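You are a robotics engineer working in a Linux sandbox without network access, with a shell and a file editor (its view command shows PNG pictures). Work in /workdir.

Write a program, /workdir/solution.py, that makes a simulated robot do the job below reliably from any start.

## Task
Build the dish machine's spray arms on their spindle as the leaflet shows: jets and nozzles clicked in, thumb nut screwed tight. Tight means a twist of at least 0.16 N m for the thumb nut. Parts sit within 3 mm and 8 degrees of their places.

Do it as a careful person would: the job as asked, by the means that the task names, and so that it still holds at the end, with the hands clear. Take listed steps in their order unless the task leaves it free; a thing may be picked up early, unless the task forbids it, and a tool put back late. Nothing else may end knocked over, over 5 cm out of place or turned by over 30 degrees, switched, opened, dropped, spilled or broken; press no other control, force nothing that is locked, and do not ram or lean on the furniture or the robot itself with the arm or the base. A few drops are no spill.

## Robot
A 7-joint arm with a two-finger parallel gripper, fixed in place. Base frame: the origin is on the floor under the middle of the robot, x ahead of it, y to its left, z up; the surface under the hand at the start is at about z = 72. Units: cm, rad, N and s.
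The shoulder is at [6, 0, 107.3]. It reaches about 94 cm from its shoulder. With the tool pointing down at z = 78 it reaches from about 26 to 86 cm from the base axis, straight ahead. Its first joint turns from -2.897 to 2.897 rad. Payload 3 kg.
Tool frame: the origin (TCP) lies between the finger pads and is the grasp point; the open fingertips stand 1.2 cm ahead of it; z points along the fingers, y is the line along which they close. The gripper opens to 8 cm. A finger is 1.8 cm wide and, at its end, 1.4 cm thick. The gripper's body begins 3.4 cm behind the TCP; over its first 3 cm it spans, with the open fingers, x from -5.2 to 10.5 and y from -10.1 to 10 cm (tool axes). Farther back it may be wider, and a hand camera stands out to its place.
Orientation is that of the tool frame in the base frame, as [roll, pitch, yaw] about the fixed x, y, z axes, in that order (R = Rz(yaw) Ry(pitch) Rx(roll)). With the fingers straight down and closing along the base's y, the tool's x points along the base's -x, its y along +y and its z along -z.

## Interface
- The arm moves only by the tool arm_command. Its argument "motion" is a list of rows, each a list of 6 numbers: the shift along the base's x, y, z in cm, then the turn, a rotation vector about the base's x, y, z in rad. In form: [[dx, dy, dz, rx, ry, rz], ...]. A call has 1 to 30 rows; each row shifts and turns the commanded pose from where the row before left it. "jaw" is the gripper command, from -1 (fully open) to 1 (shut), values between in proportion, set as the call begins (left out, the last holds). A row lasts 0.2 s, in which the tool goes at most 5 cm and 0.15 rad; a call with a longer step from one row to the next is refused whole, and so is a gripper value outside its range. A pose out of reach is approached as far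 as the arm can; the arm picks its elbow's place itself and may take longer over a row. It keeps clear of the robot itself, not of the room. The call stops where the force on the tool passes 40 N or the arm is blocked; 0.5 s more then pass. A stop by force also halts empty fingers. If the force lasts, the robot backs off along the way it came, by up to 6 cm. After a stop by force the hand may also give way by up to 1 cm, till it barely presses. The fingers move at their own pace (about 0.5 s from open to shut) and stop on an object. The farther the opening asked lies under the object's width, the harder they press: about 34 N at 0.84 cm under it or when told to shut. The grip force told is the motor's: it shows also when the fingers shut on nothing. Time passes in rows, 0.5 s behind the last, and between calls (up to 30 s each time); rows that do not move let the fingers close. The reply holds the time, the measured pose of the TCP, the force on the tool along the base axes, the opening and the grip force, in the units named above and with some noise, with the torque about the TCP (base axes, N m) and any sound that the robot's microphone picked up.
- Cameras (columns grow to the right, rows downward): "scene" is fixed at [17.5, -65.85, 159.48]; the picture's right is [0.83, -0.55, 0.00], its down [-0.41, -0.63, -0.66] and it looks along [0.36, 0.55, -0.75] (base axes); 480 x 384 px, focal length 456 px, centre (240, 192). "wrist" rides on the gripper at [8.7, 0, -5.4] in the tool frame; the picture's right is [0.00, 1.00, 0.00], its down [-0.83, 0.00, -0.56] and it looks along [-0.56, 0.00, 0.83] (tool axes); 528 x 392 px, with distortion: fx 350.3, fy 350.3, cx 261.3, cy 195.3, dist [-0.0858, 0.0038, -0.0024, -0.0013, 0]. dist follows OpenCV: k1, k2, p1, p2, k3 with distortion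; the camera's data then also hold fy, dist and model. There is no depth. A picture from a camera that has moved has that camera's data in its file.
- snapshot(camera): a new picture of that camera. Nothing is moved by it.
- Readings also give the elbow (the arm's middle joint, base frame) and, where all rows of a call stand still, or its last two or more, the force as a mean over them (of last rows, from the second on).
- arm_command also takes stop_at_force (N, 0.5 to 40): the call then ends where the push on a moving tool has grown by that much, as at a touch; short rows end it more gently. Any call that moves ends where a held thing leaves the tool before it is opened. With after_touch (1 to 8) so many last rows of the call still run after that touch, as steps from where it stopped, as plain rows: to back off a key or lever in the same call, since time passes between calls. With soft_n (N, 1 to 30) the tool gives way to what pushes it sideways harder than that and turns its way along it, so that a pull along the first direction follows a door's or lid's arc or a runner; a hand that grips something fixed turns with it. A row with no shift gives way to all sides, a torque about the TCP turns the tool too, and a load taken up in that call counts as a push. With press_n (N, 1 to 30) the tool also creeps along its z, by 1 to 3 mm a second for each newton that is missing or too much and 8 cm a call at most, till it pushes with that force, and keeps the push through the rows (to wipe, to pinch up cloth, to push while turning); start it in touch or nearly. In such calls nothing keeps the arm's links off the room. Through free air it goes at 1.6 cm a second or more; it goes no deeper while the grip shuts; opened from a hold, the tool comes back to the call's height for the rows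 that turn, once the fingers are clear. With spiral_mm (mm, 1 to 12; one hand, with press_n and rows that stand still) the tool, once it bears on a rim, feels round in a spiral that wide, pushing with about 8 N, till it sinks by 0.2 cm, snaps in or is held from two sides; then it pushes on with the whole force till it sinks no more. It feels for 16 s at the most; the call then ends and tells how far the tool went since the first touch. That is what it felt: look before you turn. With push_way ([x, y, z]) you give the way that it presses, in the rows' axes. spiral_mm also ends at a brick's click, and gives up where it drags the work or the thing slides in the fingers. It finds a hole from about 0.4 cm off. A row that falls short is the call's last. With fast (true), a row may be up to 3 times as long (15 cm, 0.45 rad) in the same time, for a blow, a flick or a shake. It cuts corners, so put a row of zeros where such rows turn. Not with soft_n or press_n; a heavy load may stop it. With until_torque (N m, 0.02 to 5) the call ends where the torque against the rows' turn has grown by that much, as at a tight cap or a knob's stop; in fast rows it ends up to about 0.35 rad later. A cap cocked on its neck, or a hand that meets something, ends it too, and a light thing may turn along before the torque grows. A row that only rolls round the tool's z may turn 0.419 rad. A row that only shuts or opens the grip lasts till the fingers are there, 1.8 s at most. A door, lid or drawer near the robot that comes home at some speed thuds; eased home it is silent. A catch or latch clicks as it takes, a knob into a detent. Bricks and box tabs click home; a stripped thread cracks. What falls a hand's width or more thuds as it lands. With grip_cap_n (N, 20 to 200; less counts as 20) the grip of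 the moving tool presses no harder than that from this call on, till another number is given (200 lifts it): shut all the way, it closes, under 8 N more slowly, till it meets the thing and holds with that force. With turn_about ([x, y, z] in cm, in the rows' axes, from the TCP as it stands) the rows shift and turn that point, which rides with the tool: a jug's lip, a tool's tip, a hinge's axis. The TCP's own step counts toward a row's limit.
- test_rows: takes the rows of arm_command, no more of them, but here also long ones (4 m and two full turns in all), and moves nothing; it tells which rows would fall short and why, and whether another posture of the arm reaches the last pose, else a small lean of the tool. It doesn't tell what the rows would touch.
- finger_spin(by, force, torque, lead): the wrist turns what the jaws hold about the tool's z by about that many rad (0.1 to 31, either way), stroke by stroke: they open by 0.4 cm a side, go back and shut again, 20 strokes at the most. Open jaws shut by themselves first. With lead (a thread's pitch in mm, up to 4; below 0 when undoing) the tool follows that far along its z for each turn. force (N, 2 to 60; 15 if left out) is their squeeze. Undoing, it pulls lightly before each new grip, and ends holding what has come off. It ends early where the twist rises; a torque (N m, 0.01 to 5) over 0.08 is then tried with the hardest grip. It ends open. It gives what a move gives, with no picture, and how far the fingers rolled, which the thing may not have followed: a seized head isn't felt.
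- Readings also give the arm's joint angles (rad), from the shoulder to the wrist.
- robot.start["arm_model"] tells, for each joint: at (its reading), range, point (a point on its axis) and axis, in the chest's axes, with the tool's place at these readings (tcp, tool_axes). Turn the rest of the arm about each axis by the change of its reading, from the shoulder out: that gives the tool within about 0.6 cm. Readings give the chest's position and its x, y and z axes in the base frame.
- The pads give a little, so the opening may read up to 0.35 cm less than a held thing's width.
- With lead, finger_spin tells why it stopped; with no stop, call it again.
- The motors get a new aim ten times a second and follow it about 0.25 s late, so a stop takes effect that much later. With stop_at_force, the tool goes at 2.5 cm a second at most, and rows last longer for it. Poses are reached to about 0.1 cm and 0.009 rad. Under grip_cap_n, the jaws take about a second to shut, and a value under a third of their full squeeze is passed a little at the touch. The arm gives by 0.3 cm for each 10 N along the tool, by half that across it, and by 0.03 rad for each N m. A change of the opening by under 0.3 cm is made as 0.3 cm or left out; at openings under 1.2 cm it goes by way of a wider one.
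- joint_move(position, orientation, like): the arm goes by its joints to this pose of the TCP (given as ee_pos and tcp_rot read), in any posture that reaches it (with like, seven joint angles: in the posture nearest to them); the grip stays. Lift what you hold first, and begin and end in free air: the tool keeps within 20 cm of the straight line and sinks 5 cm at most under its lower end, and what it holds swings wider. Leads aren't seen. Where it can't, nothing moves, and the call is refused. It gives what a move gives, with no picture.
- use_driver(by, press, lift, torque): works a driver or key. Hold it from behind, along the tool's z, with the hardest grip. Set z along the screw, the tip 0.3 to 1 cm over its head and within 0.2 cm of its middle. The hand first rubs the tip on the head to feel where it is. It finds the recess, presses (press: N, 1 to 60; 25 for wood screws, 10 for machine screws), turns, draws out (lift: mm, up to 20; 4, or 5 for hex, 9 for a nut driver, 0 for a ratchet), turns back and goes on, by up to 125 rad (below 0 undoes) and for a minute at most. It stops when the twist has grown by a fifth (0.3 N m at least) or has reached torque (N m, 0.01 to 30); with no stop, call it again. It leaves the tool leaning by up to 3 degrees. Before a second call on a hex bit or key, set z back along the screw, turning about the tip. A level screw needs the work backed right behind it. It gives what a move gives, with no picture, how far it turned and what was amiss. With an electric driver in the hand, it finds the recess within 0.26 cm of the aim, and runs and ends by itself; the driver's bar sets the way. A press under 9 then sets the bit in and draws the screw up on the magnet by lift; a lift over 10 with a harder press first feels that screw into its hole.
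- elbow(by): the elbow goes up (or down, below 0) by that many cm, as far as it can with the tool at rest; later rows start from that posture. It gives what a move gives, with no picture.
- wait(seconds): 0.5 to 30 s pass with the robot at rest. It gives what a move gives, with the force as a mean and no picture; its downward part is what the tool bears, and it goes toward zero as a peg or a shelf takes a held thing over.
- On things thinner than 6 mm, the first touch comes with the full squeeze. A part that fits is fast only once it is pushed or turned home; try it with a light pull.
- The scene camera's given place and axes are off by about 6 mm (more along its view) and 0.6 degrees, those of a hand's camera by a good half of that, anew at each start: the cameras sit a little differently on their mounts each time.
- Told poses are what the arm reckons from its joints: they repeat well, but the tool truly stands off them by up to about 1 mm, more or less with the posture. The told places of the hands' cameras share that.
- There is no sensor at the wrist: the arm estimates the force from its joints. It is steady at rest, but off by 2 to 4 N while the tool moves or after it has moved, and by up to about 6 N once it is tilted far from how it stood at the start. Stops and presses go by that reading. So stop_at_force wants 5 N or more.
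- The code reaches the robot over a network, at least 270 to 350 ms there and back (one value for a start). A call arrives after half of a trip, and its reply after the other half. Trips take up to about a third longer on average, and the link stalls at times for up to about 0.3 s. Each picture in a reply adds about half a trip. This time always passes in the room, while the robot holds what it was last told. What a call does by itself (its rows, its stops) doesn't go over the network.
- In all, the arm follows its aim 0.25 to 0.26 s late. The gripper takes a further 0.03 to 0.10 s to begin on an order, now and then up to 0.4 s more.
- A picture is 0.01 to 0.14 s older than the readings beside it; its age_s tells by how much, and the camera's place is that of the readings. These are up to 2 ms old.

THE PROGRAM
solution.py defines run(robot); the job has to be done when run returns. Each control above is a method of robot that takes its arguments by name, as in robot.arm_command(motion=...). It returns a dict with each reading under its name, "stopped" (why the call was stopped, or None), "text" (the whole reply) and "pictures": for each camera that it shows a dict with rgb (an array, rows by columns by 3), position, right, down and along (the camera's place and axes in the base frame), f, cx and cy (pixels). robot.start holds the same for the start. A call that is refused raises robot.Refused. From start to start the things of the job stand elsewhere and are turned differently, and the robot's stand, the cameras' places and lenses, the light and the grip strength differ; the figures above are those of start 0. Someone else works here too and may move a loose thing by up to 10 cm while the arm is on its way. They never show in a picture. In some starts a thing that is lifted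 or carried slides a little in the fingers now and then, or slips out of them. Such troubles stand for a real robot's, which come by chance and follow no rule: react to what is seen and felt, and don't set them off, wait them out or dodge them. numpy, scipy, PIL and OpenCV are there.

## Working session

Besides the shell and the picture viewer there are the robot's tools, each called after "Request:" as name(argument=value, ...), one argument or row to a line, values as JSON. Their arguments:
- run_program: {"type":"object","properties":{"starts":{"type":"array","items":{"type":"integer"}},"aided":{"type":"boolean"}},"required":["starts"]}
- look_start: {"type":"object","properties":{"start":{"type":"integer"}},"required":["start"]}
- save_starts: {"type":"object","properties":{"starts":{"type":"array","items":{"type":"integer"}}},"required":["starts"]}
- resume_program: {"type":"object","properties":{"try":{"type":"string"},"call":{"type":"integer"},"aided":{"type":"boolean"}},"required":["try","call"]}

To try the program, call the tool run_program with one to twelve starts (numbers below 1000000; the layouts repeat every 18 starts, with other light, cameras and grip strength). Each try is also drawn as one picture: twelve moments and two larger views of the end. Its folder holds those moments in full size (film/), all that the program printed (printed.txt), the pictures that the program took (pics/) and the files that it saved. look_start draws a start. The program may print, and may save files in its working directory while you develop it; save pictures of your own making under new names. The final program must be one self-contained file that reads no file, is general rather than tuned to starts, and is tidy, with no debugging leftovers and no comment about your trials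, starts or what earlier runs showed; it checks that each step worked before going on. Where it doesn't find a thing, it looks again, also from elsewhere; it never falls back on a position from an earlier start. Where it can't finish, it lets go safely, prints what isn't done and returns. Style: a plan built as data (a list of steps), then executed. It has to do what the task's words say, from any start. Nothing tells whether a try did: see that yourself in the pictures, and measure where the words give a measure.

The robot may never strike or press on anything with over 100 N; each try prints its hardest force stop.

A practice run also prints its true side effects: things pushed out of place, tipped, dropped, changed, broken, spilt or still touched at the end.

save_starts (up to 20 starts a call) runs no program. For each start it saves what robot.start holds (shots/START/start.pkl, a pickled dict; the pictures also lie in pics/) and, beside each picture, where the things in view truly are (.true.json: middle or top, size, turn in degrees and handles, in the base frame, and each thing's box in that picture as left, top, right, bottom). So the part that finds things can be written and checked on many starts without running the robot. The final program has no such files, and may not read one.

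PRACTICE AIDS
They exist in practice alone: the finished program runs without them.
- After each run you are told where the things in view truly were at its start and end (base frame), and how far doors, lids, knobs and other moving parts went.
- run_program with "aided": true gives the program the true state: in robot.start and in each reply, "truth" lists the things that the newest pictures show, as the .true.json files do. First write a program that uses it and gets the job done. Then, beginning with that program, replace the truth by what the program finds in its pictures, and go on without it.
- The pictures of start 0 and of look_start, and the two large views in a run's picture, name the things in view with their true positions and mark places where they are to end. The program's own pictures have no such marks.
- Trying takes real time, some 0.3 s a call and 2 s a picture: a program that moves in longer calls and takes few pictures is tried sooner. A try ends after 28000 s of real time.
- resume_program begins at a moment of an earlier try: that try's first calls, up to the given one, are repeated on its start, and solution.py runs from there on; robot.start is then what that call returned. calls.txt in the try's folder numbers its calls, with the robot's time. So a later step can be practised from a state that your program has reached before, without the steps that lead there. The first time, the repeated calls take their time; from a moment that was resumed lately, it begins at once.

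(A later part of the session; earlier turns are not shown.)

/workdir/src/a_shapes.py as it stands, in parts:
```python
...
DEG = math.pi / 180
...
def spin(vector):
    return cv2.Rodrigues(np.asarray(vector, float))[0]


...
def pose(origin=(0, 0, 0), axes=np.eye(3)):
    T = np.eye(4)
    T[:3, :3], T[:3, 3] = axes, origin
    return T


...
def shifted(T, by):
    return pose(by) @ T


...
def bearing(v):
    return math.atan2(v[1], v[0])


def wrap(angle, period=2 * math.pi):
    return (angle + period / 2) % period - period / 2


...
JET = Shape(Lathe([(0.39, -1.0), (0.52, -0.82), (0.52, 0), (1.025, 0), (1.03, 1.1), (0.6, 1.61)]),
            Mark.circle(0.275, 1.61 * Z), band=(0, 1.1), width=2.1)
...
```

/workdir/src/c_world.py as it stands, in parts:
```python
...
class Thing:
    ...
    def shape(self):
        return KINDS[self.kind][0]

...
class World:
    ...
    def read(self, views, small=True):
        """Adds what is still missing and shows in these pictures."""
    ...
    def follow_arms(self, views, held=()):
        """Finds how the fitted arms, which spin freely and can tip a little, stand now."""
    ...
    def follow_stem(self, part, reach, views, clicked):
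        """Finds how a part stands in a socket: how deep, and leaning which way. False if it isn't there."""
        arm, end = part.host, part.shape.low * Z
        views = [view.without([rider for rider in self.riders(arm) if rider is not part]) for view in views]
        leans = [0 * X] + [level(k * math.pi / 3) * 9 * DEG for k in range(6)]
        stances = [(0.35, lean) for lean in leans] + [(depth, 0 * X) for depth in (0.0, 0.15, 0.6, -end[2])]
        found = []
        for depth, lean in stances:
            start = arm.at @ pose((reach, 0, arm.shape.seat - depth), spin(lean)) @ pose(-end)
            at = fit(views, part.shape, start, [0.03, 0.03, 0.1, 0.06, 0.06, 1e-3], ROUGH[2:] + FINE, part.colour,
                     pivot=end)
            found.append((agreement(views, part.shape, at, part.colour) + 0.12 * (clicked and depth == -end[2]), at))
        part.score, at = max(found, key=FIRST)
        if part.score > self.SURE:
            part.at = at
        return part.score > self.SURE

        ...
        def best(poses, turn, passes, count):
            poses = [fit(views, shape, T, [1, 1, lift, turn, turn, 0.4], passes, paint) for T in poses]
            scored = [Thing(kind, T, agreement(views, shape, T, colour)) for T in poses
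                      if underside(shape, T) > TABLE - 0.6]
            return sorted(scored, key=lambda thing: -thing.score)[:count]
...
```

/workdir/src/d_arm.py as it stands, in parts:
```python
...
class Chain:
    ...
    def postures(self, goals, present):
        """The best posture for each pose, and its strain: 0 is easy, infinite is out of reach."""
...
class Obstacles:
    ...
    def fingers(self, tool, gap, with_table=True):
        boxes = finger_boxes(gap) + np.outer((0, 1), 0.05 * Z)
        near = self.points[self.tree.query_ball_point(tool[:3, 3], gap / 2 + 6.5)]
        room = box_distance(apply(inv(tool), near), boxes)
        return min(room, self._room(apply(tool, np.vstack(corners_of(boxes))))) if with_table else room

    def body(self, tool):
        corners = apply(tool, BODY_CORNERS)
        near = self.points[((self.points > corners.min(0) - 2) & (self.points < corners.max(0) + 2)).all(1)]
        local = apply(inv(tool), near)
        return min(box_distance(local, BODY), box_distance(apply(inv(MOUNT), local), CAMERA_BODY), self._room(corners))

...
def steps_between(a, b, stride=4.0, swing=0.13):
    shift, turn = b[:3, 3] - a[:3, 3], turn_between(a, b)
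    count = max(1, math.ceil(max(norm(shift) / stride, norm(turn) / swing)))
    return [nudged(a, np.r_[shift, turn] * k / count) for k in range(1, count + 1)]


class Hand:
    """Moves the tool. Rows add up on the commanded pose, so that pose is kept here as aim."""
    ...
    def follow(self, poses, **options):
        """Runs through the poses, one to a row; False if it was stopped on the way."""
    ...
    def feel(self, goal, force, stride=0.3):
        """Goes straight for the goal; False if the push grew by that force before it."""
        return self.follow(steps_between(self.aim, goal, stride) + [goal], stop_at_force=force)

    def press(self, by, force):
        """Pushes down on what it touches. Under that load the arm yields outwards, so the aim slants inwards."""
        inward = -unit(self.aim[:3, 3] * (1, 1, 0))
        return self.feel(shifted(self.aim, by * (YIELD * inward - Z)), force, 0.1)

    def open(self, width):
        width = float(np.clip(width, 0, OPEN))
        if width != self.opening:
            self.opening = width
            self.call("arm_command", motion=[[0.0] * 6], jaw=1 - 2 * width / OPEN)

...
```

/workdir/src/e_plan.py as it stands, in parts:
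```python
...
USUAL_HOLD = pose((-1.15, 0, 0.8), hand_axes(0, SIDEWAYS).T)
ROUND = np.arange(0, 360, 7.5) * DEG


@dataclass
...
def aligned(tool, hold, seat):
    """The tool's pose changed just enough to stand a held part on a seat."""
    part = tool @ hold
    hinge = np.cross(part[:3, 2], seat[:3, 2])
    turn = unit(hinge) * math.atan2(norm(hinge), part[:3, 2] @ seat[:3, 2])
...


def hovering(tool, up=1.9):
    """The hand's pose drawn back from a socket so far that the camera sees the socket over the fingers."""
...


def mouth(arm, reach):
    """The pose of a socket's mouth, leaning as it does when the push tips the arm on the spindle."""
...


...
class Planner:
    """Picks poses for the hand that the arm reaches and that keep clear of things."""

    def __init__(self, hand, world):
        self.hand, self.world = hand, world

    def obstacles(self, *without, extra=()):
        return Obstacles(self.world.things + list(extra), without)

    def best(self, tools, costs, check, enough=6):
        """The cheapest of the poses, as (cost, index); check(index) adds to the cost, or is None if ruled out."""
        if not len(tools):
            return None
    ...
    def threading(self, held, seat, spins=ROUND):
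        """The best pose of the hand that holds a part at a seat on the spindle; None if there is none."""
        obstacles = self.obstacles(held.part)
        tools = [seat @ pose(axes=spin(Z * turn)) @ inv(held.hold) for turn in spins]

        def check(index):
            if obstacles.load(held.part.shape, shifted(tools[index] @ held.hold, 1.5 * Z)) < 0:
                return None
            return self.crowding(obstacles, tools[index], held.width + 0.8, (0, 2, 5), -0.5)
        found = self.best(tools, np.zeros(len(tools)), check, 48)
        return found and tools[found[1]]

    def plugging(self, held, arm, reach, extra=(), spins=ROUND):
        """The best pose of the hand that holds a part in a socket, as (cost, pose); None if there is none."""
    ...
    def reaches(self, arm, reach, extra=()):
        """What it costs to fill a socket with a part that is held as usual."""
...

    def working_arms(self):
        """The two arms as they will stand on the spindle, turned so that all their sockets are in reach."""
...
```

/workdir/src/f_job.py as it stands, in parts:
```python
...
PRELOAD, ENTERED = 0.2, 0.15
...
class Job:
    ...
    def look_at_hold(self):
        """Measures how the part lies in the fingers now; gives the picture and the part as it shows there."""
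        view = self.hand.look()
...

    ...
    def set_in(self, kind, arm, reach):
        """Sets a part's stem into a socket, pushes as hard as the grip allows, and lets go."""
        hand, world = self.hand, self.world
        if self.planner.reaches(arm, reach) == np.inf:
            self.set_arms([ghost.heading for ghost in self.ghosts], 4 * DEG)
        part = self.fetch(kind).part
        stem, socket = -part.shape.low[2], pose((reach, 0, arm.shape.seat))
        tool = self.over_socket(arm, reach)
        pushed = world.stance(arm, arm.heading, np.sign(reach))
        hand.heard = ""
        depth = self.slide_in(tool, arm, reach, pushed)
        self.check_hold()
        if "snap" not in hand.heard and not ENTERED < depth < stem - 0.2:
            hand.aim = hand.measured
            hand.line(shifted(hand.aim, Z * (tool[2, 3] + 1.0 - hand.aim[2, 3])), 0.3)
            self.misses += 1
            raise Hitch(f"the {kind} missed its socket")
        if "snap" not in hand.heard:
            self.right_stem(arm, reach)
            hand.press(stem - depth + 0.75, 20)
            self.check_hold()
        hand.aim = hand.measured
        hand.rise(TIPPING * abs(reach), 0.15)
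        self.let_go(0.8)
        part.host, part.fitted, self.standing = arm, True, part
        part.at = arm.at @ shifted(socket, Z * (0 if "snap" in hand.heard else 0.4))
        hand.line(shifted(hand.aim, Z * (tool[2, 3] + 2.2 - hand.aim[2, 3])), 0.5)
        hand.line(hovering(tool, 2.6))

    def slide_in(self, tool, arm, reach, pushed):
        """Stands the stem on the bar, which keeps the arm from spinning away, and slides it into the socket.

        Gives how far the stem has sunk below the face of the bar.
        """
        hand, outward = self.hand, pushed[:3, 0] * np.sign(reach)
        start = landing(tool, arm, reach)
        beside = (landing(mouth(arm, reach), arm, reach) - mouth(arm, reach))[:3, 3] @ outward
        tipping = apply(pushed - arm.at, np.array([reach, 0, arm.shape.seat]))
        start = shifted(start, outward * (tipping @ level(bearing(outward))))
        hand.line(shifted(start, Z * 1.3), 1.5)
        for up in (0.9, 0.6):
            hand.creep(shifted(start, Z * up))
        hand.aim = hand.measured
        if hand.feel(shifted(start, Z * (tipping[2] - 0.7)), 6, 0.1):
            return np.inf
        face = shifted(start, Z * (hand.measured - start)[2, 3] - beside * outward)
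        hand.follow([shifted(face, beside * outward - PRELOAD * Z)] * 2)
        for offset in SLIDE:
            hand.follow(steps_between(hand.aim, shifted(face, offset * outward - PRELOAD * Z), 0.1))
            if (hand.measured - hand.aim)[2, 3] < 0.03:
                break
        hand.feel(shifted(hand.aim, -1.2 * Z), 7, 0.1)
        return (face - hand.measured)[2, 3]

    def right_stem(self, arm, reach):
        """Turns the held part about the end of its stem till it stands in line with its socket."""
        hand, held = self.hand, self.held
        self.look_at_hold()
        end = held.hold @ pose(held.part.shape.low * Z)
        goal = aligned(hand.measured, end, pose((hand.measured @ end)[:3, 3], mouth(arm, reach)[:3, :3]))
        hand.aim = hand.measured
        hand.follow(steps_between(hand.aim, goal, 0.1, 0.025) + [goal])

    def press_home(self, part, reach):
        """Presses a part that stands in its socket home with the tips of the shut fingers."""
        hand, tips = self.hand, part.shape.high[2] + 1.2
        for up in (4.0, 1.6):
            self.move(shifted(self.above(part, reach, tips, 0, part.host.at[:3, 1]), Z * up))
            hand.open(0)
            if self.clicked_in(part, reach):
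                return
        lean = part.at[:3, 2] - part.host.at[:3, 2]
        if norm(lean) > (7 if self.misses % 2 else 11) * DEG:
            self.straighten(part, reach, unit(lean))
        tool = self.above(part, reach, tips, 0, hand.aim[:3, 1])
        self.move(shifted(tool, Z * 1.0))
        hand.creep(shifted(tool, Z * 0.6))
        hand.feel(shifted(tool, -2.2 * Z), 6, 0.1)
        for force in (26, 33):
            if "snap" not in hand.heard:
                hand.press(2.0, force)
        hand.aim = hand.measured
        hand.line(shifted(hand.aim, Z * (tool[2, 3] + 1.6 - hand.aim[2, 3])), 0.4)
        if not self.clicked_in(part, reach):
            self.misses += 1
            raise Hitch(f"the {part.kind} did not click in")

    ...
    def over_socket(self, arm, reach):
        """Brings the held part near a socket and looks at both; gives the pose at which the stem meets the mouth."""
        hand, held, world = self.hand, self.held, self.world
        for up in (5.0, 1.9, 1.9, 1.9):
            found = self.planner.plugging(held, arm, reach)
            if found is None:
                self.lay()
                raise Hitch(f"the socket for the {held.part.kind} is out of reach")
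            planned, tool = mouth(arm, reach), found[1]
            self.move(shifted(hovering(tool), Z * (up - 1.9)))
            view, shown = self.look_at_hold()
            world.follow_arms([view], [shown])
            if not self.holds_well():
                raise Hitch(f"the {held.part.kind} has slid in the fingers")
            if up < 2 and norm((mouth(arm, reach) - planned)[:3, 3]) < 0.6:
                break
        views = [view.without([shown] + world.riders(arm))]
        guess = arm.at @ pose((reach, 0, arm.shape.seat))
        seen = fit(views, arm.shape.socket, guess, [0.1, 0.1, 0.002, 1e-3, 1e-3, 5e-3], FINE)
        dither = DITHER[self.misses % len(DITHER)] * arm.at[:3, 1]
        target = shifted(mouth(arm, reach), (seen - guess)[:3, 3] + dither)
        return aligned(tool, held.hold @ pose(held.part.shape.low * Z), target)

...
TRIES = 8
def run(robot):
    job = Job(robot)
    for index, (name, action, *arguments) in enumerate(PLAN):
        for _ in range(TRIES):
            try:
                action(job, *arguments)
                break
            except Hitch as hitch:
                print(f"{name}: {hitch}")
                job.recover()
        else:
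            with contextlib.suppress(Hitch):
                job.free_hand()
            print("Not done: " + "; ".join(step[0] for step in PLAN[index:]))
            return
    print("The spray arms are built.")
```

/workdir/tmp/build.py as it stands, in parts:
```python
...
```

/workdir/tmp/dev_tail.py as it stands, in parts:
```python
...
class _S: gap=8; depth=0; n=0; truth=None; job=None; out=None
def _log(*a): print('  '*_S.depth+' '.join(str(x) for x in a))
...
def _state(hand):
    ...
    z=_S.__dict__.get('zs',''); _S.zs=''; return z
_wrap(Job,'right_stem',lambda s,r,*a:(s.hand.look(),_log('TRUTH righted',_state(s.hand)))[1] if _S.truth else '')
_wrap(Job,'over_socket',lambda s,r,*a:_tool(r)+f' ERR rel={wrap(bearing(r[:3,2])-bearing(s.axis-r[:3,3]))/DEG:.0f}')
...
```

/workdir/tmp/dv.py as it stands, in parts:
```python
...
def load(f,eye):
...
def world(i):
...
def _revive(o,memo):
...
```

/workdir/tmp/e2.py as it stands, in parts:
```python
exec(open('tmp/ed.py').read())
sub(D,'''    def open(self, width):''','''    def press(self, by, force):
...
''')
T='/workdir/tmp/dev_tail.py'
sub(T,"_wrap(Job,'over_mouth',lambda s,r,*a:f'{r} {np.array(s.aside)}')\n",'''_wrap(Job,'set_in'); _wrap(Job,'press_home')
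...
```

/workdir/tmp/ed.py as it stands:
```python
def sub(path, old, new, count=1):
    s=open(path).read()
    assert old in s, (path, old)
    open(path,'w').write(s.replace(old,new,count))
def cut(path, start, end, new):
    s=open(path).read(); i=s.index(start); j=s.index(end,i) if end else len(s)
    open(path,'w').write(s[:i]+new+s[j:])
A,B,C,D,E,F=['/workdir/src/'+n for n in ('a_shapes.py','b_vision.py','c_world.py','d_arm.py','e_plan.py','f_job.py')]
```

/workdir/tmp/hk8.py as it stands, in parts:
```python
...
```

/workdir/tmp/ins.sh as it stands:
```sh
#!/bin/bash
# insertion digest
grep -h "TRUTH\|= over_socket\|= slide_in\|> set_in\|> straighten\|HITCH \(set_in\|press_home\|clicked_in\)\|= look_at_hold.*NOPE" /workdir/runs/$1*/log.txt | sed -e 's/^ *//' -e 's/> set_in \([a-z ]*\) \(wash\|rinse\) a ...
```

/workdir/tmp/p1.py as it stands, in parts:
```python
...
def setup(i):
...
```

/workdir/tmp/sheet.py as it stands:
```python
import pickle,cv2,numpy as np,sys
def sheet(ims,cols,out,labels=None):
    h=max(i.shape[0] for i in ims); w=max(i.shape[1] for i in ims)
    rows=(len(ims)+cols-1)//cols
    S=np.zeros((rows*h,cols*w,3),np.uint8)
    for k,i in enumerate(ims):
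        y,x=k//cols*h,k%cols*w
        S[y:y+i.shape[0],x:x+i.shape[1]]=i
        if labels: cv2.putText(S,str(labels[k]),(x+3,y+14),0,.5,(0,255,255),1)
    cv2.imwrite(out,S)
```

```bash
cd /workdir && tmp/ins.sh 031_start188 | head -12 | cut -c1-120;  tmp/ins.sh 031_start194 | head -36 | cut -c1-120; for s in 182 183 193; do tmp/ins.sh 031_start$s | grep -o "depth=.*" | tr '\n' ';' | cut -c1-300; echo; done
```

```text
>> blue jet 6.5
 over p-74 rel=-83 
slide_in feel 6 t1 a3 y135 r7.78 tan0.00 in-0.03 F1
slide_in feel 7 t1 a3 y134 r6.58 tan0.04 in0.83 F1
= slide_in depth=0.88 z 19 16 12 -3 
!! HITCH set_in the blue jet missed its socket
>> blue jet 6.5
 over p-75 rel=-83 
slide_in feel 6 t1 a3 y134 r7.78 tan0.14 in-0.03 F-0
slide_in feel 7 t1 a3 y134 r6.58 tan0.04 in0.83 F1
= slide_in depth=0.87 z 22 -1 
!! HITCH set_in the blue jet missed its socket
>> blue jet 6.5
 over p-75 rel=83 
slide_in feel 6 t0 a3 y-140 r7.89 tan-0.09 in-0.04 F-1
slide_in feel 7 t0 a3 y-141 r6.54 tan-0.02 in0.83 F0
= slide_in depth=0.87 z 18 12 11 13 -3 
!! HITCH set_in the blue jet missed its socket
>> blue jet 6.5
 over p-75 rel=83 
slide_in feel 6 t0 a3 y-140 r7.75 tan-0.10 in-0.03 F-1
slide_in feel 7 t0 a3 y-142 r6.54 tan0.09 in0.83 F-2
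= slide_in depth=0.84 z 22 15 14 13 1 
!! HITCH set_in the blue jet missed its socket
>> blue jet 6.5
 over p-75 rel=82 
slide_in feel 6 t1 a3 y-141 r7.73 tan0.17 in-0.03 F-1
slide_in feel 7 t0 a3 y-140 r6.53 tan0.00 in0.83 F-1
= slide_in depth=0.85 z 19 11 10 -0 
!! HITCH set_in the blue jet missed its socket
>> blue jet 6.5
 over p-75 rel=84 
slide_in feel 6 t0 a3 y-139 r7.81 tan-0.16 in-0.04 F0
slide_in feel 7 t0 a3 y-141 r6.61 tan0.05 in0.83 F-1
= slide_in depth=0.85 z 19 15 2 
!! HITCH set_in the blue jet missed its socket
>> blue jet 6.5
 over p-80 rel=85 
slide_in feel 6 t1 a3 y-141 r7.75 tan0.03 in-0.03 F-1
slide_in feel 7 t0 a3 y-141 r6.61 tan0.05 in0.23 F-2
= slide_in depth=0.26 z 17 10 10 -2 
righted t4 a3 y-140 r6.67 tan0.02 in0.22
set_in press 20 t4 a4 y-140 r6.59 tan0.08 in0.84 F2
= clicked_in True in=0.96 lean r-1 t-1 s=0.79 t0 a0 y-140 r6.53 tan0.00 in0.90 
>> red jet -12.5
 over p-89 rel=7 
slide_in feel 6 t0 a3 y-140 r13.64 tan-0.08 in-0.04 F1
slide_in feel 7 t0 a3 y-141 r12.57 tan0.11 in0.91 F3
depth=0.87 z 18 4 4 3 ;depth=0.81 z 20 8 7 10 8 6 9 8 2 ;depth=0.86 z 18 13 3 4 0 ;depth=0.87 z 19 8 6 3 ;depth=0.86 z 19 -1 ;depth=0.89 z 19 13 12 1 ;depth=0.89 z 18 13 6 6 4 6 5 5 -2 ;depth=0.90 z 19 15 4 6 2 ;

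depth=0.88 z 18 7 5 3 ;depth=0.87 z 20 16 4 3 ;depth=0.90 z 19 5 5 3 ;depth=0.90 z 19 14 12 12 14 -1 ;

depth=0.82 z 18 17 16 4 2 ;depth=0.89 z 16 11 6 1 ;depth=0.88 z 18 14 14 15 13 -3 ;depth=0.86 z 20 14 15 14 0 ;depth=0.89 z 19 15 13 4 1 ;depth=0.87 z 17 12 13 -2 ;depth=0.87 z 20 13 11 -2 ;
```

```bash
cd /workdir && grep -n "no room" -B8 runs/031_start187/log.txt | head -24 | cut -c1-190; grep -n "no room" -B8 runs/031_start183/log.txt | head -10 | cut -c1-190
```

```text
226-        = plan_grip [ 38.03 -35.4   73.55] head=-114 pitch=15 o=[-1.1   0.    0.85] pitch=-76.8 y=-0.00 c=1.4 w=2.1 op=3.6 (0.1s)
227-      #119 arm_co {'motion': 3} t=289.5 p=[37.95, -35.36, 76.57] F=[1.2, 1.2, 0.0] gap=3.55   
228-      #120 arm_co {'motion': 12, 'stop_at_force': np.int64(8)} t=292.8 p=[38.08, -35.43, 73.56] F=[0.6, 0.3, -0.2] gap=3.55   
229-      #121 arm_co {'motion': 1, 'jaw': np.float64(1.0)} t=294.0 p=[38.07, -35.44, 73.57] F=[0.6, 0.6, -0.2] gap=1.96   
230-      #122 arm_co {'motion': 7} t=296.3 p=[38.02, -35.38, 78.58] F=[2.0, 0.8, -0.4] gap=1.96   
231-        #123 snapshot
232-        = look_at_hold o=[-1.07 -0.01  0.85] pitch=-76.1 y=-0.00 blue jet@[ 37.68 -36.21  78.04] tilt=91 s=0.76 | err=[-0.02  0.09  0.04] ttilt=90 tyaw=-22.0 (0.2s)
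233-    > over_socket wash arm@[ 42.82 -51.19  77.7 ] tilt=0 s=0.56 yaw=45.2 | err=[0.02 0.11 0.  ] ttilt=0 tyaw=175.0 6.5
234:      !! HITCH over_socket the hand has no room or no reach where it is to go
235:    !! HITCH set_in the hand has no room or no reach where it is to go
236:  !! HITCH plug the hand has no room or no reach where it is to go
237:first blue jet in an inner socket: the hand has no room or no reach where it is to go
238-> recover
239-  #124 arm_co {'motion': 4} t=298.8 p=[38.02, -35.4, 82.55] F=[0.1, 1.3, -1.0] gap=1.96   
240-===== step 5 first blue jet in an inner socket after call 124 cpu=87
241-> plug blue jet 6.5
242-  > set_in blue jet wash arm@[ 42.82 -51.19  77.7 ] tilt=0 s=0.56 yaw=45.2 | err=[0.02 0.11 0.  ] ttilt=0 tyaw=175.0 6.5
243-    > over_socket wash arm@[ 42.82 -51.19  77.7 ] tilt=0 s=0.56 yaw=45.2 | err=[0.02 0.11 0.  ] ttilt=0 tyaw=175.0 6.5
244:      !! HITCH over_socket the hand has no room or no reach where it is to go
245:    !! HITCH set_in the hand has no room or no reach where it is to go
246:  !! HITCH plug the hand has no room or no reach where it is to go
247:first blue jet in an inner socket: the hand has no room or no reach where it is to go
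248-> recover
249-  #125 arm_co {'motion': 4} t=300.8 p=[38.02, -35.39, 86.57] F=[1.0, 1.5, -0.8] gap=1.96   
449-      #238 arm_co {'motion': 7} t=533.4 p=[58.67, 30.38, 78.62] F=[0.7, 1.6, -0.8] gap=1.95   
450-        #239 snapshot
451-        = look_at_hold o=[-1.11 -0.    0.96] pitch=-75.4 y=-0.00 blue jet@[59.58 30.88 77.98] tilt=91 s=0.69 | err=[-0.02 -0.02 -0.02] ttilt=90 tyaw=121.0 (0.2s)
452-    > over_socket wash arm@[ 61.57 -15.98  77.63] tilt=0 s=0.67 yaw=119.8 | err=[ 0.07  0.12 -0.07] ttilt=0 tyaw=118.0 6.5
453-      #240 arm_co {'motion': 18} t=538.8 p=[62.81, -7.49, 84.64] F=[-0.7, 1.3, -2.6] gap=1.95   
454-        #241 snapshot
455-        = look_at_hold o=[-1.1  -0.    0.96] pitch=-75.0 y=0.00 blue jet@[62.37 -7.83 83.61] tilt=4 s=0.75 | err=[ 0.07 -0.03 -0.09] ttilt=4 tyaw=64.0 (0.2s)
456-      = follow_arms wash arm s=0.64 yaw=118.4 | err=[ 0.07  0.06 -0.04] ttilt=0 tyaw=118.0 (0.1s)
457:      !! HITCH over_socket the hand has no room or no reach where it is to go
458:    !! HITCH set_in the hand has no room or no reach where it is to go
```

```bash
cd /workdir; cat > tmp/e1.py <<'EOF'
exec(open('tmp/ed.py').read())
sub(E,'''        self.hand, self.world = hand, world
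''','''        self.hand, self.world = hand, world
        self.unrest, self.dice = 0.0, np.random.default_rng(0)
''')
sub(E,'''    """Picks poses for the hand that the arm reaches and that keep clear of things."""''','''    """Picks poses for the hand that the arm reaches and that keep clear of things.

    Unrest adds chance to the costs, so that a step that has failed is not tried in just the same way again.
    """''')
sub(E,'''        found = []
        for index in np.argsort(costs)''','''        costs += self.unrest * self.dice.random(len(costs))
        found = []
        for index in np.argsort(costs)''')
sub(E,'''        found = self.best(tools, np.zeros(len(tools)), check, 48)
        return found and (found[0], tools[found[1]])''','''        hovers = [shifted(hovering(tool), 3 * Z) for tool in tools]
        found = self.best(tools, 0.2 * self.hand.chain.postures(hovers, self.hand.joints)[1], check, 48)
        return found and (found[0], tools[found[1]])''')
sub(F,'''        for _ in range(TRIES):
            try:
''','''        for failures in range(TRIES):
            job.planner.unrest = 0.5 * max(0, failures - 1)
            try:
''')
sub(F,"not ENTERED < depth < stem - 0.2:","not (ENTERED < depth < stem + 0.05 and self.right_stem(arm, reach)):")
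sub(F,'''            self.right_stem(arm, reach)
            hand.press(stem - depth + 0.75, 20)''','''            hand.press(stem - depth + 0.8, 20)''')
cut(F,"    def right_stem","    def press_home",'''    def right_stem(self, arm, reach):
        """Turns the held part about the end of its stem into line with the socket; False if that is elsewhere."""
        hand, held = self.hand, self.held
        view, shown = self.look_at_hold()
        self.world.follow_arms([view], [shown])
        end = held.hold @ pose(held.part.shape.low * Z)
        seat = pose((hand.measured @ end)[:3, 3], mouth(arm, reach)[:3, :3])
        if norm((seat - mouth(arm, reach))[:2, 3]) > 0.9:
            return False
        hand.aim = hand.measured
        goal = aligned(hand.aim, end, seat)
        hand.follow(steps_between(hand.aim, goal, 0.1, 0.025) + [goal])
        return True

''')
sub(F,'''        if hand.feel(shifted(start, Z * (tipping[2] - 0.7)), 6, 0.1):
            return np.inf
''','''        hand.feel(shifted(start, Z * (tipping[2] - 0.8)), 6, 0.1)
        if abs((hand.measured - start)[2, 3] - tipping[2]) > 0.6:
            return np.inf
''')
sub('/workdir/tmp/dev_tail.py',"_log('TRUTH righted',_state(s.hand)))[1] if _S.truth else '')","_log('TRUTH righted',r,_state(s.hand)))[1] if _S.truth else r)")
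EOF
python tmp/e1.py; cat tmp/dv.py | head -40; cat > tmp/p2.py <<'EOF'
exec(open('tmp/p1.py').read().split('def one')[0])
def one(i):
    w,V,T,hand,pl=setup(i); sp=w.one('spindle'); s=f'{i}: r={norm(sp.at[:2,3]):.0f} '; t0=time.time()
    arms=pl.working_arms(); s+=f'slant {wrap(bearing(arms[0].at[:3,0])-bearing(sp.at[:3,3]))/DEG:.0f}'
    for k,arm in enumerate(arms): s+=' | '+' '.join(f'{pl.reaches(arm,r,arms[:k+1]):.1f}' for r in arm.shape.sockets)
    return s+f' t={time.time()-t0:.0f}'
if __name__=='__main__':
    import multiprocessing as mp
    cv2.setNumThreads(1)
    with mp.Pool(2) as p:
        for s in p.imap(one,[int(a) for a in sys.argv[1:]] or range(18)): print(s,flush=True)
EOF
export OMP_NUM_THREADS=1 OPENBLAS_NUM_THREADS=1; python tmp/p2.py
```

```text
import sys,glob,pickle,time,os
sys.path.insert(0,'/workdir/tmp')
from sheet import sheet
for _f in sorted(glob.glob('/workdir/src/[a-z]_*.py')): exec(compile(open(_f).read(),_f,'exec'))
np.set_printoptions(suppress=True,linewidth=200,precision=3)
RUNS=sorted(glob.glob('/workdir/runs/00[89]_*'))
def load(f,eye):
    d=pickle.load(open(f,'rb')); v=View(d['pic'],8. if d['gap']>7.8 else d['gap'],eye); v.d=d; v.rgb=d['pic']['rgb']; return v
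def overlay(v,items,centre=None,half=60,s=4,gamma=1,dots=True):
    if centre is None: centre=v.project(apply(items[0][1],items[0][0].middle))
    hw=np.array([half,half] if np.isscalar(half) else half)
    M=np.array([[s,0,s*(hw[0]-centre[0])],[0,s,s*(hw[1]-centre[1])]],float)
    im=cv2.warpAffine(np.ascontiguousarray(v.rgb[:,:,::-1]),M,(int(2*hw[0]*s),int(2*hw[1]*s)),flags=cv2.INTER_CUBIC)
    im=(255*(im/255.)**gamma).astype('u1')
    for sh,T in items:
        _,px,n,o=v.contour(sh,inv(v.camera)@T)
        for p,oo in zip(px@M[:,:2].T+M[:,2],o):
            if dots: cv2.circle(im,(int(p[0]*4),int(p[1]*4)),4,(0,255,255) if oo else (255,0,255),-1,cv2.LINE_AA,2)
    return im
NAME={'arm bearing':'bearing','arm spacer':'spacer','thrust washer':'washer','rinse nozzle':'nozzle','thumb nut':'nut','nozzle rack':'rack','jet rack':'rack','spray arm leaflet':'leaflet'}
def truth_poses(t):
    k=NAME.get(t['name'],t['name']); sh=KINDS[k][0]; c=np.array(t['centre'],float); yaw=t['yaw']*DEG; tilt=t['tilt']*DEG
    if k=='rack': return k,[pose((c[0],c[1],72),spin(Z*yaw))]
    if k=='leaflet': return k,[pose(c,spin(Z*yaw))]
    Rs=[spin(Z*yaw)] if t['tilt']==0 else [tipped(yaw+j*np.pi/2,tilt) for j in range(4)]
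    return k,[pose(c-R@sh.middle,R) for R in Rs]
def world(i):
    eye=Eye(); eye.mount,eye.white,eye.table,th,bare=pickle.load(open(f'/workdir/tmp/w{i}.pkl','rb'))
    w=World(); w.things=[Thing(*t) for t in th]; w.bare=bare; w.rim=cv2.convexHull(bare.astype('f4'))
    return w,[load(f'{RUNS[i]}/s{j}.pkl',eye) for j in range(6)],pickle.load(open(RUNS[i]+'/truth.pk','rb'))
def _revive(o,memo):
    if id(o) in memo: return memo[id(o)]
    if isinstance(o,dict) and '__cls' in o:
        x=memo[id(o)]=object.__new__(globals()[o['__cls']]); x.__dict__.update({k:_revive(v,memo) for k,v in o.items() if k!='__cls'}); return x
    if isinstance(o,dict): return {k:_revive(v,memo) for k,v in o.items()}
    if isinstance(o,list): return [_revive(v,memo) for v in o]
    if isinstance(o,tuple): return tuple(_revive(v,memo) for v in o)
    return o
def rdir(n): return glob.glob(f'/workdir/runs/{n}*')[0]
def ck(run,n):
0: r=67 slant -30 | 0.8 0.8 0.7 0.5 | 0.8 0.9 0.3 0.2 t=7
1: r=67 slant 30 | 0.8 0.8 0.8 0.5 | 0.9 0.9 0.2 0.3 t=7
2: r=67 slant -30 | 0.8 0.8 0.7 0.5 | 0.8 0.9 0.3 0.2 t=7
3: r=63 slant -45 | 0.8 0.8 0.7 0.5 | 0.8 0.8 0.3 0.2 t=7
4: r=62 slant 45 | 0.8 0.8 0.6 0.5 | 0.8 0.8 0.2 0.3 t=8
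5: r=68 slant -30 | 0.8 0.8 0.9 0.5 | 0.8 0.9 0.3 0.2 t=7
6: r=72 slant 45 | 0.8 0.8 0.8 0.5 | 0.8 0.8 0.2 0.4 t=7
7: r=67 slant 45 | 0.8 0.8 0.7 0.5 | 0.9 0.9 0.2 0.5 t=7
8: r=67 slant 45 | 0.8 0.8 0.7 0.5 | 0.8 0.8 0.2 0.4 t=7
9: r=72 slant 45 | 0.8 0.8 0.8 0.5 | 0.8 0.8 0.2 0.4 t=7
10: r=72 slant -30 | 0.8 0.8 0.9 0.5 | 0.8 0.8 0.5 0.2 t=7
11: r=77 slant 45 | 0.8 0.8 0.9 0.5 | 0.8 0.8 0.2 0.7 t=6
12: r=68 slant -30 | 0.8 0.8 0.7 0.5 | 0.8 0.8 0.3 0.2 t=7
13: r=72 slant 45 | 0.8 0.8 0.9 0.5 | 0.8 0.8 0.2 0.4 t=7
14: r=62 slant 45 | 0.8 0.8 0.6 0.5 | 0.8 0.8 0.2 0.3 t=7
15: r=67 slant -30 | 0.8 0.8 0.7 0.5 | 0.8 0.9 0.3 0.2 t=7
16: r=73 slant -30 | 0.8 0.8 1.0 0.5 | 0.8 0.9 0.3 0.2 t=7
17: r=72 slant 45 | 0.8 0.8 0.8 0.5 | 0.8 0.8 0.2 0.4 t=7
```

```bash
cd /workdir && sed -n '40,70p' tmp/dv.py; cat > tmp/t5.py <<'EOF'
exec(open('tmp/p1.py').read().split('def one')[0])
i,stt,eye,aim,op=_revive(pickle.load(open('runs/031_start187/ck124.pkl','rb')),{})
w=stt['world']; held=stt['held']; hand=Hand(Rb); pl=Planner(hand,w); arm=w.one('wash arm')
hand.reply=dict(st); hand.reply['joint angles']=hand.chain.postures([aim],hand.joints)[0][0].tolist()
c,tool=pl.plugging(held,arm,6.5); print(c,tool[:3,3],tool[:3,2])
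ob=pl.obstacles(held.part)
for up in (0,3.1):
    g=shifted(hovering(tool),Z*up); print(hand.chain.postures([g],hand.joints)[1],ob.fingers(g,2),ob.body(g),ob.load(JET,g@held.hold))
tools=[mouth(arm,6.5)@pose(axes=spin(Z*t))@inv(held.hold) for t in ROUND]
print(hand.chain.postures(tools,hand.joints)[1].round(1)); print(hand.chain.postures([shifted(hovering(t),3.1*Z) for t in tools],hand.joints)[1].round(1))
EOF
python tmp/t5.py
```

```text
def ck(run,n):
    """latest checkpoint at or before call n -> (state, eye)"""
    f=[f for f in sorted(glob.glob(rdir(run)+'/ck*.pkl')) if int(f[-7:-4])<=n][-1]
    i,st,eye,aim,op=_revive(pickle.load(open(f,'rb')),{}); return st,eye
def vw(run,n,eye=None): return load(f'{rdir(run)}/v{n:03d}.pkl',eye or ck(run,n)[1])
2.4693913098679516 [ 46.97  -46.24   79.559] [ 0.83  -0.495 -0.258]
[0.709] 2.800583081931506 5.302268078641973 2.456281883449485
[0.665] 4.091228093529721 6.501079806272552 4.503088259920325
[0.  0.  0.  0.6 inf inf inf inf inf inf inf inf inf inf inf inf inf inf inf inf 1.6 0.2 0.  0.  0.  0.  0.  0.  0.  0.  0.  0.  0.2 0.7 1.3 inf inf 2.  0.8 0.3 0.  0.  0.  0.  0.  0.  0.  0. ]
[0.  0.  0.3 2.3 inf inf inf inf inf inf inf inf inf inf inf inf inf inf inf inf inf 0.9 0.  0.  0.  0.  0.  0.  0.  0.  0.  0.  0.  0.5 1.2 inf inf inf 0.7 0.1 0.  0.  0.  0.  0.  0.  0.  0. ]
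```

```bash
cd /workdir && cat > tmp/e1.py <<'EOF'
exec(open('tmp/ed.py').read())
sub(E,'''        hovers = [shifted(hovering(tool), 3 * Z) for tool in tools]
        found = self.best(tools, 0.2 * self.hand.chain.postures(hovers, self.hand.joints)[1], check, 48)
''','''        hovers = [shifted(hovering(tool), up * Z) for up in (0, HIGHER) for tool in tools]
        strain = self.hand.chain.postures(hovers, self.hand.joints)[1].reshape(2, -1).max(0)
        found = self.best(tools, 0.3 * strain, check, 48)
''')
sub(E,"ROUND = np.arange(0, 360, 7.5) * DEG\n","ROUND = np.arange(0, 360, 7.5) * DEG\nHIGHER = 3.0\n")
sub(F,"for up in (5.0, 1.9, 1.9, 1.9):","for up in (HIGHER, 0, 0, 0):")
sub(F,"Z * (up - 1.9)))","Z * up))")
sub(F,"if up < 2 and norm(","if up == 0 and norm(")
EOF
python tmp/e1.py; python tmp/build.py save hook tmp/hk8.py
```

```text
2357 lines
```

Request:
run_program(
  starts=[187,188],
  aided=true,
)

```text
start 187: the program ran to its end; ended at 1924 s after 851 calls; force stops 0; side effects: none; picture: runs/032_start187/film.png
truly, at the start (base frame, cm): arm bearing middle [73.6, -39.5, 72.5], turned -56.0 degrees; wash arm middle [65.3, -36.8, 73.2], turned -135.0 degrees; arm spacer middle [39.9, -44.4, 73.1], turned -114.0 degrees; rinse arm middle [29.5, -74.6, 73.0], turned -137.0 degrees; thrust washer middle [20.6, -72.0, 74.8], turned -137.0 degrees; red jet middle [50.2, -53.7, 73.0], turned 90.0 degrees; blue jet middle [37.6, -36.3, 73.0], turned 66.0 degrees; blue jet middle [32.7, -38.7, 73.0], turned -130.0 degrees; red jet middle [56.6, -18.1, 73.0], turned -69.0 degrees; rinse nozzle middle [21.7, -48.9, 72.7], turned 32.0 degrees; rinse nozzle middle [32.3, -51.7, 72.7], turned 39.0 degrees; rinse nozzle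 middle [15.7, -54.7, 72.7], turned 142.0 degrees; rinse nozzle middle [8.4, -62.3, 72.7], turned 47.0 degrees; thumb nut middle [35.1, -59.6, 72.8], turned -121.0 degrees; jet rack middle [58.3, -30.1, 73.2], turned -135.0 degrees
truly, at the end (base frame, cm): wash arm middle [42.8, -51.3, 77.7], turned -136.0 degrees; arm spacer middle [42.7, -51.3, 80.0], turned -64.0 degrees; rinse arm middle [42.7, -51.3, 82.1], turned 136.0 degrees; thrust washer middle [42.8, -51.3, 83.3], turned -157.0 degrees; red jet middle [33.8, -60.0, 78.6], turned -165.0 degrees; blue jet middle [47.5, -46.8, 78.7], turned 123.0 degrees; blue jet middle [38.1, -55.8, 78.7], turned 123.0 degrees; red jet middle [51.8, -42.6, 78.6], turned 134.0 degrees; rinse nozzle middle [46.7, -55.2, 82.9], turned 51.0 degrees; rinse nozzle middle [50.7, -59.0, 82.9], turned -41.0 degrees; rinse nozzle middle [38.8, -47.5, 82.9], turned -163.0 degrees; rinse nozzle middle [34.9, -43.6, 82.9], turned 86.0 degrees; thumb nut middle [42.8, -51.3, 84.4], turned -105.0 degrees; jet rack middle [58.3, -30.1, 73.2], turned -135.0 degrees; spray arm leaflet middle [65.5, -67.2, 85.3], turned -136.0 degrees; nozzle rack middle [21.6, -67.2, 73.3], turned -136.0 degrees
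second blue jet in an inner socket: the blue jet is not where it was
second nozzle in the rinse arm: the nozzle has fallen out of its socket
fourth nozzle in the rinse arm: the socket for the nozzle is out of reach
fourth nozzle in the rinse arm: the socket for the nozzle is out of reach
fourth nozzle in the rinse arm: the socket for the nozzle is out of reach
fourth nozzle in the rinse arm: the nozzle missed its socket
fourth nozzle in the rinse arm: the nozzle missed its socket
The spray arms are built.

start 188: the program ran to its end; ended at 1556 s after 689 calls; force stops 0; side effects: none; picture: runs/032_start188/film.png
truly, at the start (base frame, cm): arm bearing middle [49.8, 19.1, 72.5], turned 116.0 degrees; wash arm middle [62.7, 5.8, 73.2], turned -170.0 degrees; arm spacer middle [71.7, 15.9, 73.1], turned -65.0 degrees; rinse arm middle [44.5, -27.8, 73.0], turned 64.0 degrees; thrust washer middle [65.3, -31.0, 74.8], turned -90.0 degrees; red jet middle [51.4, 36.7, 73.0], turned 42.0 degrees; blue jet middle [64.4, 38.8, 73.0], turned 125.0 degrees; blue jet middle [76.4, 20.6, 73.0], turned 175.0 degrees; red jet middle [54.1, -2.5, 73.0], turned 149.0 degrees; rinse nozzle middle [54.8, -7.7, 72.7], turned -125.0 degrees; rinse nozzle middle [70.7, -14.3, 72.7], turned 0.0 degrees; rinse nozzle middle [78.0, -21.4, 72.7], turned -86.0 degrees; rinse nozzle middle [72.7, -33.6, 72.7], turned 71.0 degrees; thumb nut middle [68.4, -39.9, 72.8], turned -30.0 degrees
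truly, at the end (base frame, cm): wash arm middle [66.6, -1.0, 77.7], turned 90.0 degrees; arm spacer middle [66.5, -1.0, 80.0], turned -119.0 degrees; rinse arm middle [66.5, -0.9, 82.1], turned 180.0 degrees; thrust washer middle [66.5, -1.0, 83.3], turned -61.0 degrees; red jet middle [66.7, -13.5, 78.7], turned -144.0 degrees; blue jet middle [66.5, 5.5, 78.6], turned -180.0 degrees; blue jet middle [66.6, -7.5, 78.7], turned -178.0 degrees; red jet middle [66.5, 11.5, 78.6], turned 83.0 degrees; rinse nozzle middle [72.0, -1.0, 82.9], turned 69.0 degrees; rinse nozzle middle [77.5, -1.0, 82.9], turned 94.0 degrees; rinse nozzle middle [55.5, -0.9, 82.9], turned -169.0 degrees; rinse nozzle middle [61.0, -0.9, 82.8], turned 99.0 degrees; thumb nut middle [66.5, -1.0, 84.4], turned 7.0 degrees; jet rack middle [62.5, 25.0, 73.2], turned -90.0 degrees; spray arm leaflet middle [91.4, -9.9, 85.3], turned -87.0 degrees; nozzle rack middle [62.5, -27.0, 73.3], turned -90.0 degrees
second nozzle in the rinse arm: the nozzle has fallen out of its socket
The spray arms are built.
```

```bash
cd /workdir; for s in 187 188; do tmp/ins.sh 032_start$s | sed -n '/nozzle/,$p' | grep -v "slide_in feel 6" | sed 's/slide_in feel//; s/= slide_in//; s/= clicked_in/CI/; s/set_in press 20/push/; s/press_home/PH/' | cut -c1-100; done
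```

```text
>> nozzle 5.5
 over p-75 rel=88 
 7 t1 a4 y-111 r5.54 tan0.09 in0.38 F2
 depth=0.40 z 17 15 13 16 7 6 4 3 
righted True t4 a4 y-111 r5.54 tan0.09 in0.38
push t4 a5 y-110 r5.54 tan-0.01 in0.81 SNAP F18
CI True in=0.78 lean r-1 t0 s=0.94 t0 a0 y-109 r5.50 tan-0.01 in0.77 
>> nozzle -11.0
 over p-83 rel=-42 
 7 t4 a5 y-109 r11.01 tan-0.02 in0.13 F4
 depth=0.28 z 12 11 9 6 2 
righted True t6 a5 y-109 r11.04 tan-0.11 in0.13
push t6 a6 y-109 r11.01 tan-0.02 in0.56 F18
CI False in=0.36 lean r11 t-4 s=0.75 t14 a1 y-110 r11.29 tan-0.04 in0.30 
CI False in=0.31 lean r11 t-4 s=0.75 t14 a1 y-110 r11.29 tan-0.04 in0.30 
CI False in=0.34 lean r11 t-5 s=0.77 t14 a1 y-110 r11.29 tan-0.04 in0.30 
> straighten nozzle@[ 39.02 -61.69 83.25] tilt=12 s=0.77 | err=[0.12 0.11 0.05] ttilt=14 tyaw=-155.0
straighten feel 8 t14 a1 y-110 r11.29 tan-0.04 in0.30 F-0
straighten feel 9 t5 a5 y-108 r10.97 tan-0.11 in0.23 F6
!! HITCH clicked_in the nozzle has fallen out of its socket
!! HITCH PH the nozzle has fallen out of its socket
>> nozzle -11.0
 over p-87 rel=-50 
 7 t2 a5 y-108 r10.97 tan-0.11 in0.13 F5
 depth=0.25 z 15 10 8 6 5 4 0 
righted True t5 a5 y-109 r11.01 tan-0.02 in0.13
push t5 a6 y-109 r11.01 tan-0.02 in0.86 SNAP F14
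CI True in=0.76 lean r2 t0 s=0.93 t2 a0 y-110 r11.04 tan0.08 in0.77 
>> nozzle 11.0
 over p-90 rel=0 
 7 t5 a5 y-110 r11.07 tan-0.01 in0.13 F1
 depth=0.28 z 11 16 8 3 
righted True t9 a5 y-110 r11.17 tan0.02 in0.22
push t9 a6 y-109 r11.13 tan-0.08 in0.75 SNAP F11
CI True in=0.77 lean r3 t0 s=0.87 t7 a0 y-110 r11.04 tan0.08 in0.77 
>> nozzle -5.5
!! HITCH set_in the socket for the nozzle is out of reach
>> nozzle -5.5
!! HITCH set_in the socket for the nozzle is out of reach
>> nozzle -5.5
!! HITCH set_in the socket for the nozzle is out of reach
>> nozzle -5.5
 over p-79 rel=-97 
 7 t1 a4 y-168 r5.51 tan-0.05 in0.18 F2
 depth=0.22 z 16 14 4 9 5 3 
righted False t1 a4 y-168 r5.51 tan-0.05 in0.18
!! HITCH set_in the nozzle missed its socket
>> nozzle -5.5
 over p-79 rel=-97 
 7 t1 a4 y-168 r5.51 tan-0.05 in0.18 F1
 depth=0.15 z 18 18 14 12 11 10 9 9 10 8 8 
!! HITCH set_in the nozzle missed its socket
>> nozzle -5.5
 over p-79 rel=-89 
 7 t1 a4 y-170 r5.57 tan-0.07 in0.18 F2
 depth=0.20 z 18 16 16 11 7 7 4 5 5 4 3 
righted True t4 a4 y-171 r5.57 tan0.03 in0.18
push t5 a5 y-171 r5.57 tan0.03 in0.81 SNAP F18
CI True in=0.78 lean r0 t-0 s=0.95 t1 a0 y-172 r5.44 tan-0.06 in0.77 
>> nozzle 5.5
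 over p-80 rel=-76 
 7 t1 a4 y-137 r5.52 tan0.05 in0.28 F2
 depth=0.23 z 18 14 6 5 4 4 4 2 
righted True t4 a4 y-136 r5.52 tan-0.05 in0.18
push t5 a5 y-136 r5.52 tan-0.05 in0.81 SNAP F19
CI True in=0.79 lean r0 t0 s=0.97 t0 a0 y-137 r5.45 tan-0.02 in0.77 
>> nozzle -11.0
 over p-85 rel=57 
 7 t1 a5 y-137 r10.97 tan-0.11 in0.13 F1
 depth=0.27 z 13 9 11 7 4 4 3 2 
righted True t3 a5 y-137 r11.04 tan-0.04 in0.13
push t4 a6 y-138 r10.97 tan0.08 in0.57 F17
CI False in=0.24 lean r0 t-14 s=0.84 t15 a0 y-137 r10.98 tan-0.25 in0.37 
CI False in=0.34 lean r1 t-14 s=0.79 t15 a0 y-137 r10.98 tan-0.25 in0.37 
CI False in=0.33 lean r0 t-14 s=0.78 t15 a0 y-137 r10.98 tan-0.25 in0.37 
> straighten nozzle@[74.72 6.28 83.25] tilt=14 s=0.78 | err=[ 0.02 0.08 -0.05] ttilt=15 tyaw=93.0 -1
straighten feel 8 t15 a0 y-137 r10.98 tan-0.25 in0.37 F-0
straighten feel 9 t3 a0 y-169 r9.27 tan5.74 in1.27 F-1
!! HITCH clicked_in the nozzle has fallen out of its socket
!! HITCH PH the nozzle has fallen out of its socket
>> nozzle -11.0
 over p-83 rel=94 
 7 t2 a4 y-170 r10.98 tan0.09 in0.30 F1
 depth=0.30 z 12 11 4 5 2 
righted True t5 a4 y-169 r11.10 tan-0.02 in0.29
push t5 a5 y-169 r10.98 tan-0.10 in0.83 SNAP F11
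CI True in=0.76 lean r2 t0 s=0.94 t2 a0 y-169 r11.08 tan-0.12 in0.77 
>> nozzle 11.0
 over p-87 rel=28 
 7 t3 a4 y-170 r11.06 tan-0.02 in0.30 F4
 depth=0.33 z 10 9 7 3 
righted True t6 a4 y-170 r11.06 tan-0.02 in0.30
push t7 a6 y-170 r11.06 tan-0.02 in0.86 SNAP F13
CI True in=0.74 lean r3 t0 s=0.93 t4 a0 y-170 r11.06 tan-0.02 in0.77 
>> nozzle -5.5
 over p-84 rel=75 
 7 t2 a4 y-169 r5.49 tan-0.05 in0.18 F-1
 depth=0.16 z 16 14 13 9 8 7 8 8 7 6 6 
righted True t5 a4 y-169 r5.61 tan0.03 in0.18
push t5 a5 y-169 r5.59 tan-0.07 in0.80 SNAP F16
CI True in=0.74 lean r0 t1 s=0.94 t0 a0 y-169 r5.49 tan-0.05 in0.77 
```

```bash
cd /workdir && for s in 187 188; do grep -h "NUT\|finger {" runs/032_start$s/log.txt | sed 's/.*t=\([0-9.]*\) p=/t=\1 p=/' | cut -c1-260; tmp/ins.sh 032_start$s | sed '/nozzle/,$d' | grep "push\|press\|clicked" | cut -c1-100; done
```

```text
t=1777.3 p=[42.88, -51.18, 85.42] F=[0.9, 1.8, -0.9] gap=5.18 M=[0.03, -0.02, 0.07]  ['fingers rolled: 16.581', 'strokes: 6']
t=1841.2 p=[42.86, -51.2, 85.06] F=[-0.2, 1.6, -0.6] gap=5.18 M=[0.03, -0.05, -0.03]  ['fingers rolled: 15.708', 'strokes: 6']
t=1877.8 p=[42.82, -51.3, 85.01] F=[1.0, 1.6, -1.3] gap=5.18 M=[-0.05, 0.11, -0.04] the twist at the wrist rose to the torque asked for ['fingers rolled: 5.428', 'strokes: 4']
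NUT free [0.0, 0.06, 0.1, -0.02, 0.01] [-104.0]
NUT grip 42.6 -0.01 [-104.0]
NUT roll 0.01/[-104.0] 0.08/[-104.0] 0.21/[-104.0] 0.31/[-105.0] 0.69/[-105.0] 0.55/[-105.0] 0.4/[-105.0] 0.25/[-105.0] 0.18/[-105.0] heard: snap
set_in press 20 t4 a4 y159 r6.55 tan-0.05 in0.84 F2
= clicked_in True in=0.96 lean r-1 t-2 s=0.80 t0 a0 y158 r6.46 tan0.02 in0.90 
set_in press 20 t5 a4 y158 r12.61 tan0.03 in1.02 SNAP F17
= clicked_in True in=1.00 lean r-1 t-0 s=0.96 t0 a0 y158 r12.48 tan0.08 in1.00 
set_in press 20 t4 a4 y158 r12.48 tan0.08 in0.93 F13
= clicked_in True in=1.01 lean r-0 t-1 s=0.81 t0 a0 y158 r12.48 tan0.08 in1.00 
set_in press 20 t5 a4 y158 r6.59 tan-0.03 in0.84 F19
= clicked_in True in=0.97 lean r-1 t2 s=0.77 t0 a0 y157 r6.45 tan-0.09 in0.90 
t=1415.8 p=[66.46, -0.97, 85.41] F=[-0.6, 0.9, -0.1] gap=5.18 M=[-0.23, -0.17, -0.05]  ['fingers rolled: 17.104', 'strokes: 6']
t=1476.9 p=[66.53, -1.02, 85.14] F=[0.0, 1.3, -0.1] gap=5.18 M=[-0.19, 0.06, 0.01]  ['fingers rolled: 15.708', 'strokes: 6']
t=1512.0 p=[66.45, -0.98, 85.12] F=[-0.1, -0.2, 0.1] gap=5.18 M=[-0.08, -0.05, 0.09] the twist at the wrist rose to the torque asked for ['fingers rolled: 4.538', 'strokes: 4']
NUT free [0.03, 0.03, -0.01, 0.01, -0.06] [12.0]
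NUT grip 33.1 -0.07 [12.0]
NUT roll 0.0/[12.0] 0.15/[12.0] 0.27/[11.0] 0.23/[9.0] 0.27/[7.0] 0.5/[7.0] 0.46/[7.0] 0.22/[7.0] 0.01/[7.0] heard: snap
set_in press 20 t4 a4 y134 r6.58 tan0.04 in0.84 F16
= clicked_in False in=0.69 lean r0 t-2 s=0.79 t0 a0 y133 r6.44 tan0.01 in0.90 
= clicked_in True in=0.93 lean r1 t-0 s=0.79 t0 a0 y133 r6.44 tan0.01 in0.90 
set_in press 20 t4 a4 y133 r12.53 tan-0.06 in1.02 SNAP F19
= clicked_in True in=1.00 lean r-0 t0 s=0.93 t0 a0 y133 r12.46 tan-0.13 in1.00 
set_in press 20 t3 a4 y133 r12.53 tan-0.06 in0.92 F15
= clicked_in True in=0.94 lean r-1 t1 s=0.82 t0 a0 y133 r12.45 tan0.01 in0.90 
set_in press 20 t4 a4 y133 r6.58 tan0.02 in0.94 SNAP F0
= clicked_in True in=0.95 lean r-0 t0 s=0.93 t0 a0 y133 r6.44 tan0.01 in1.00 
```

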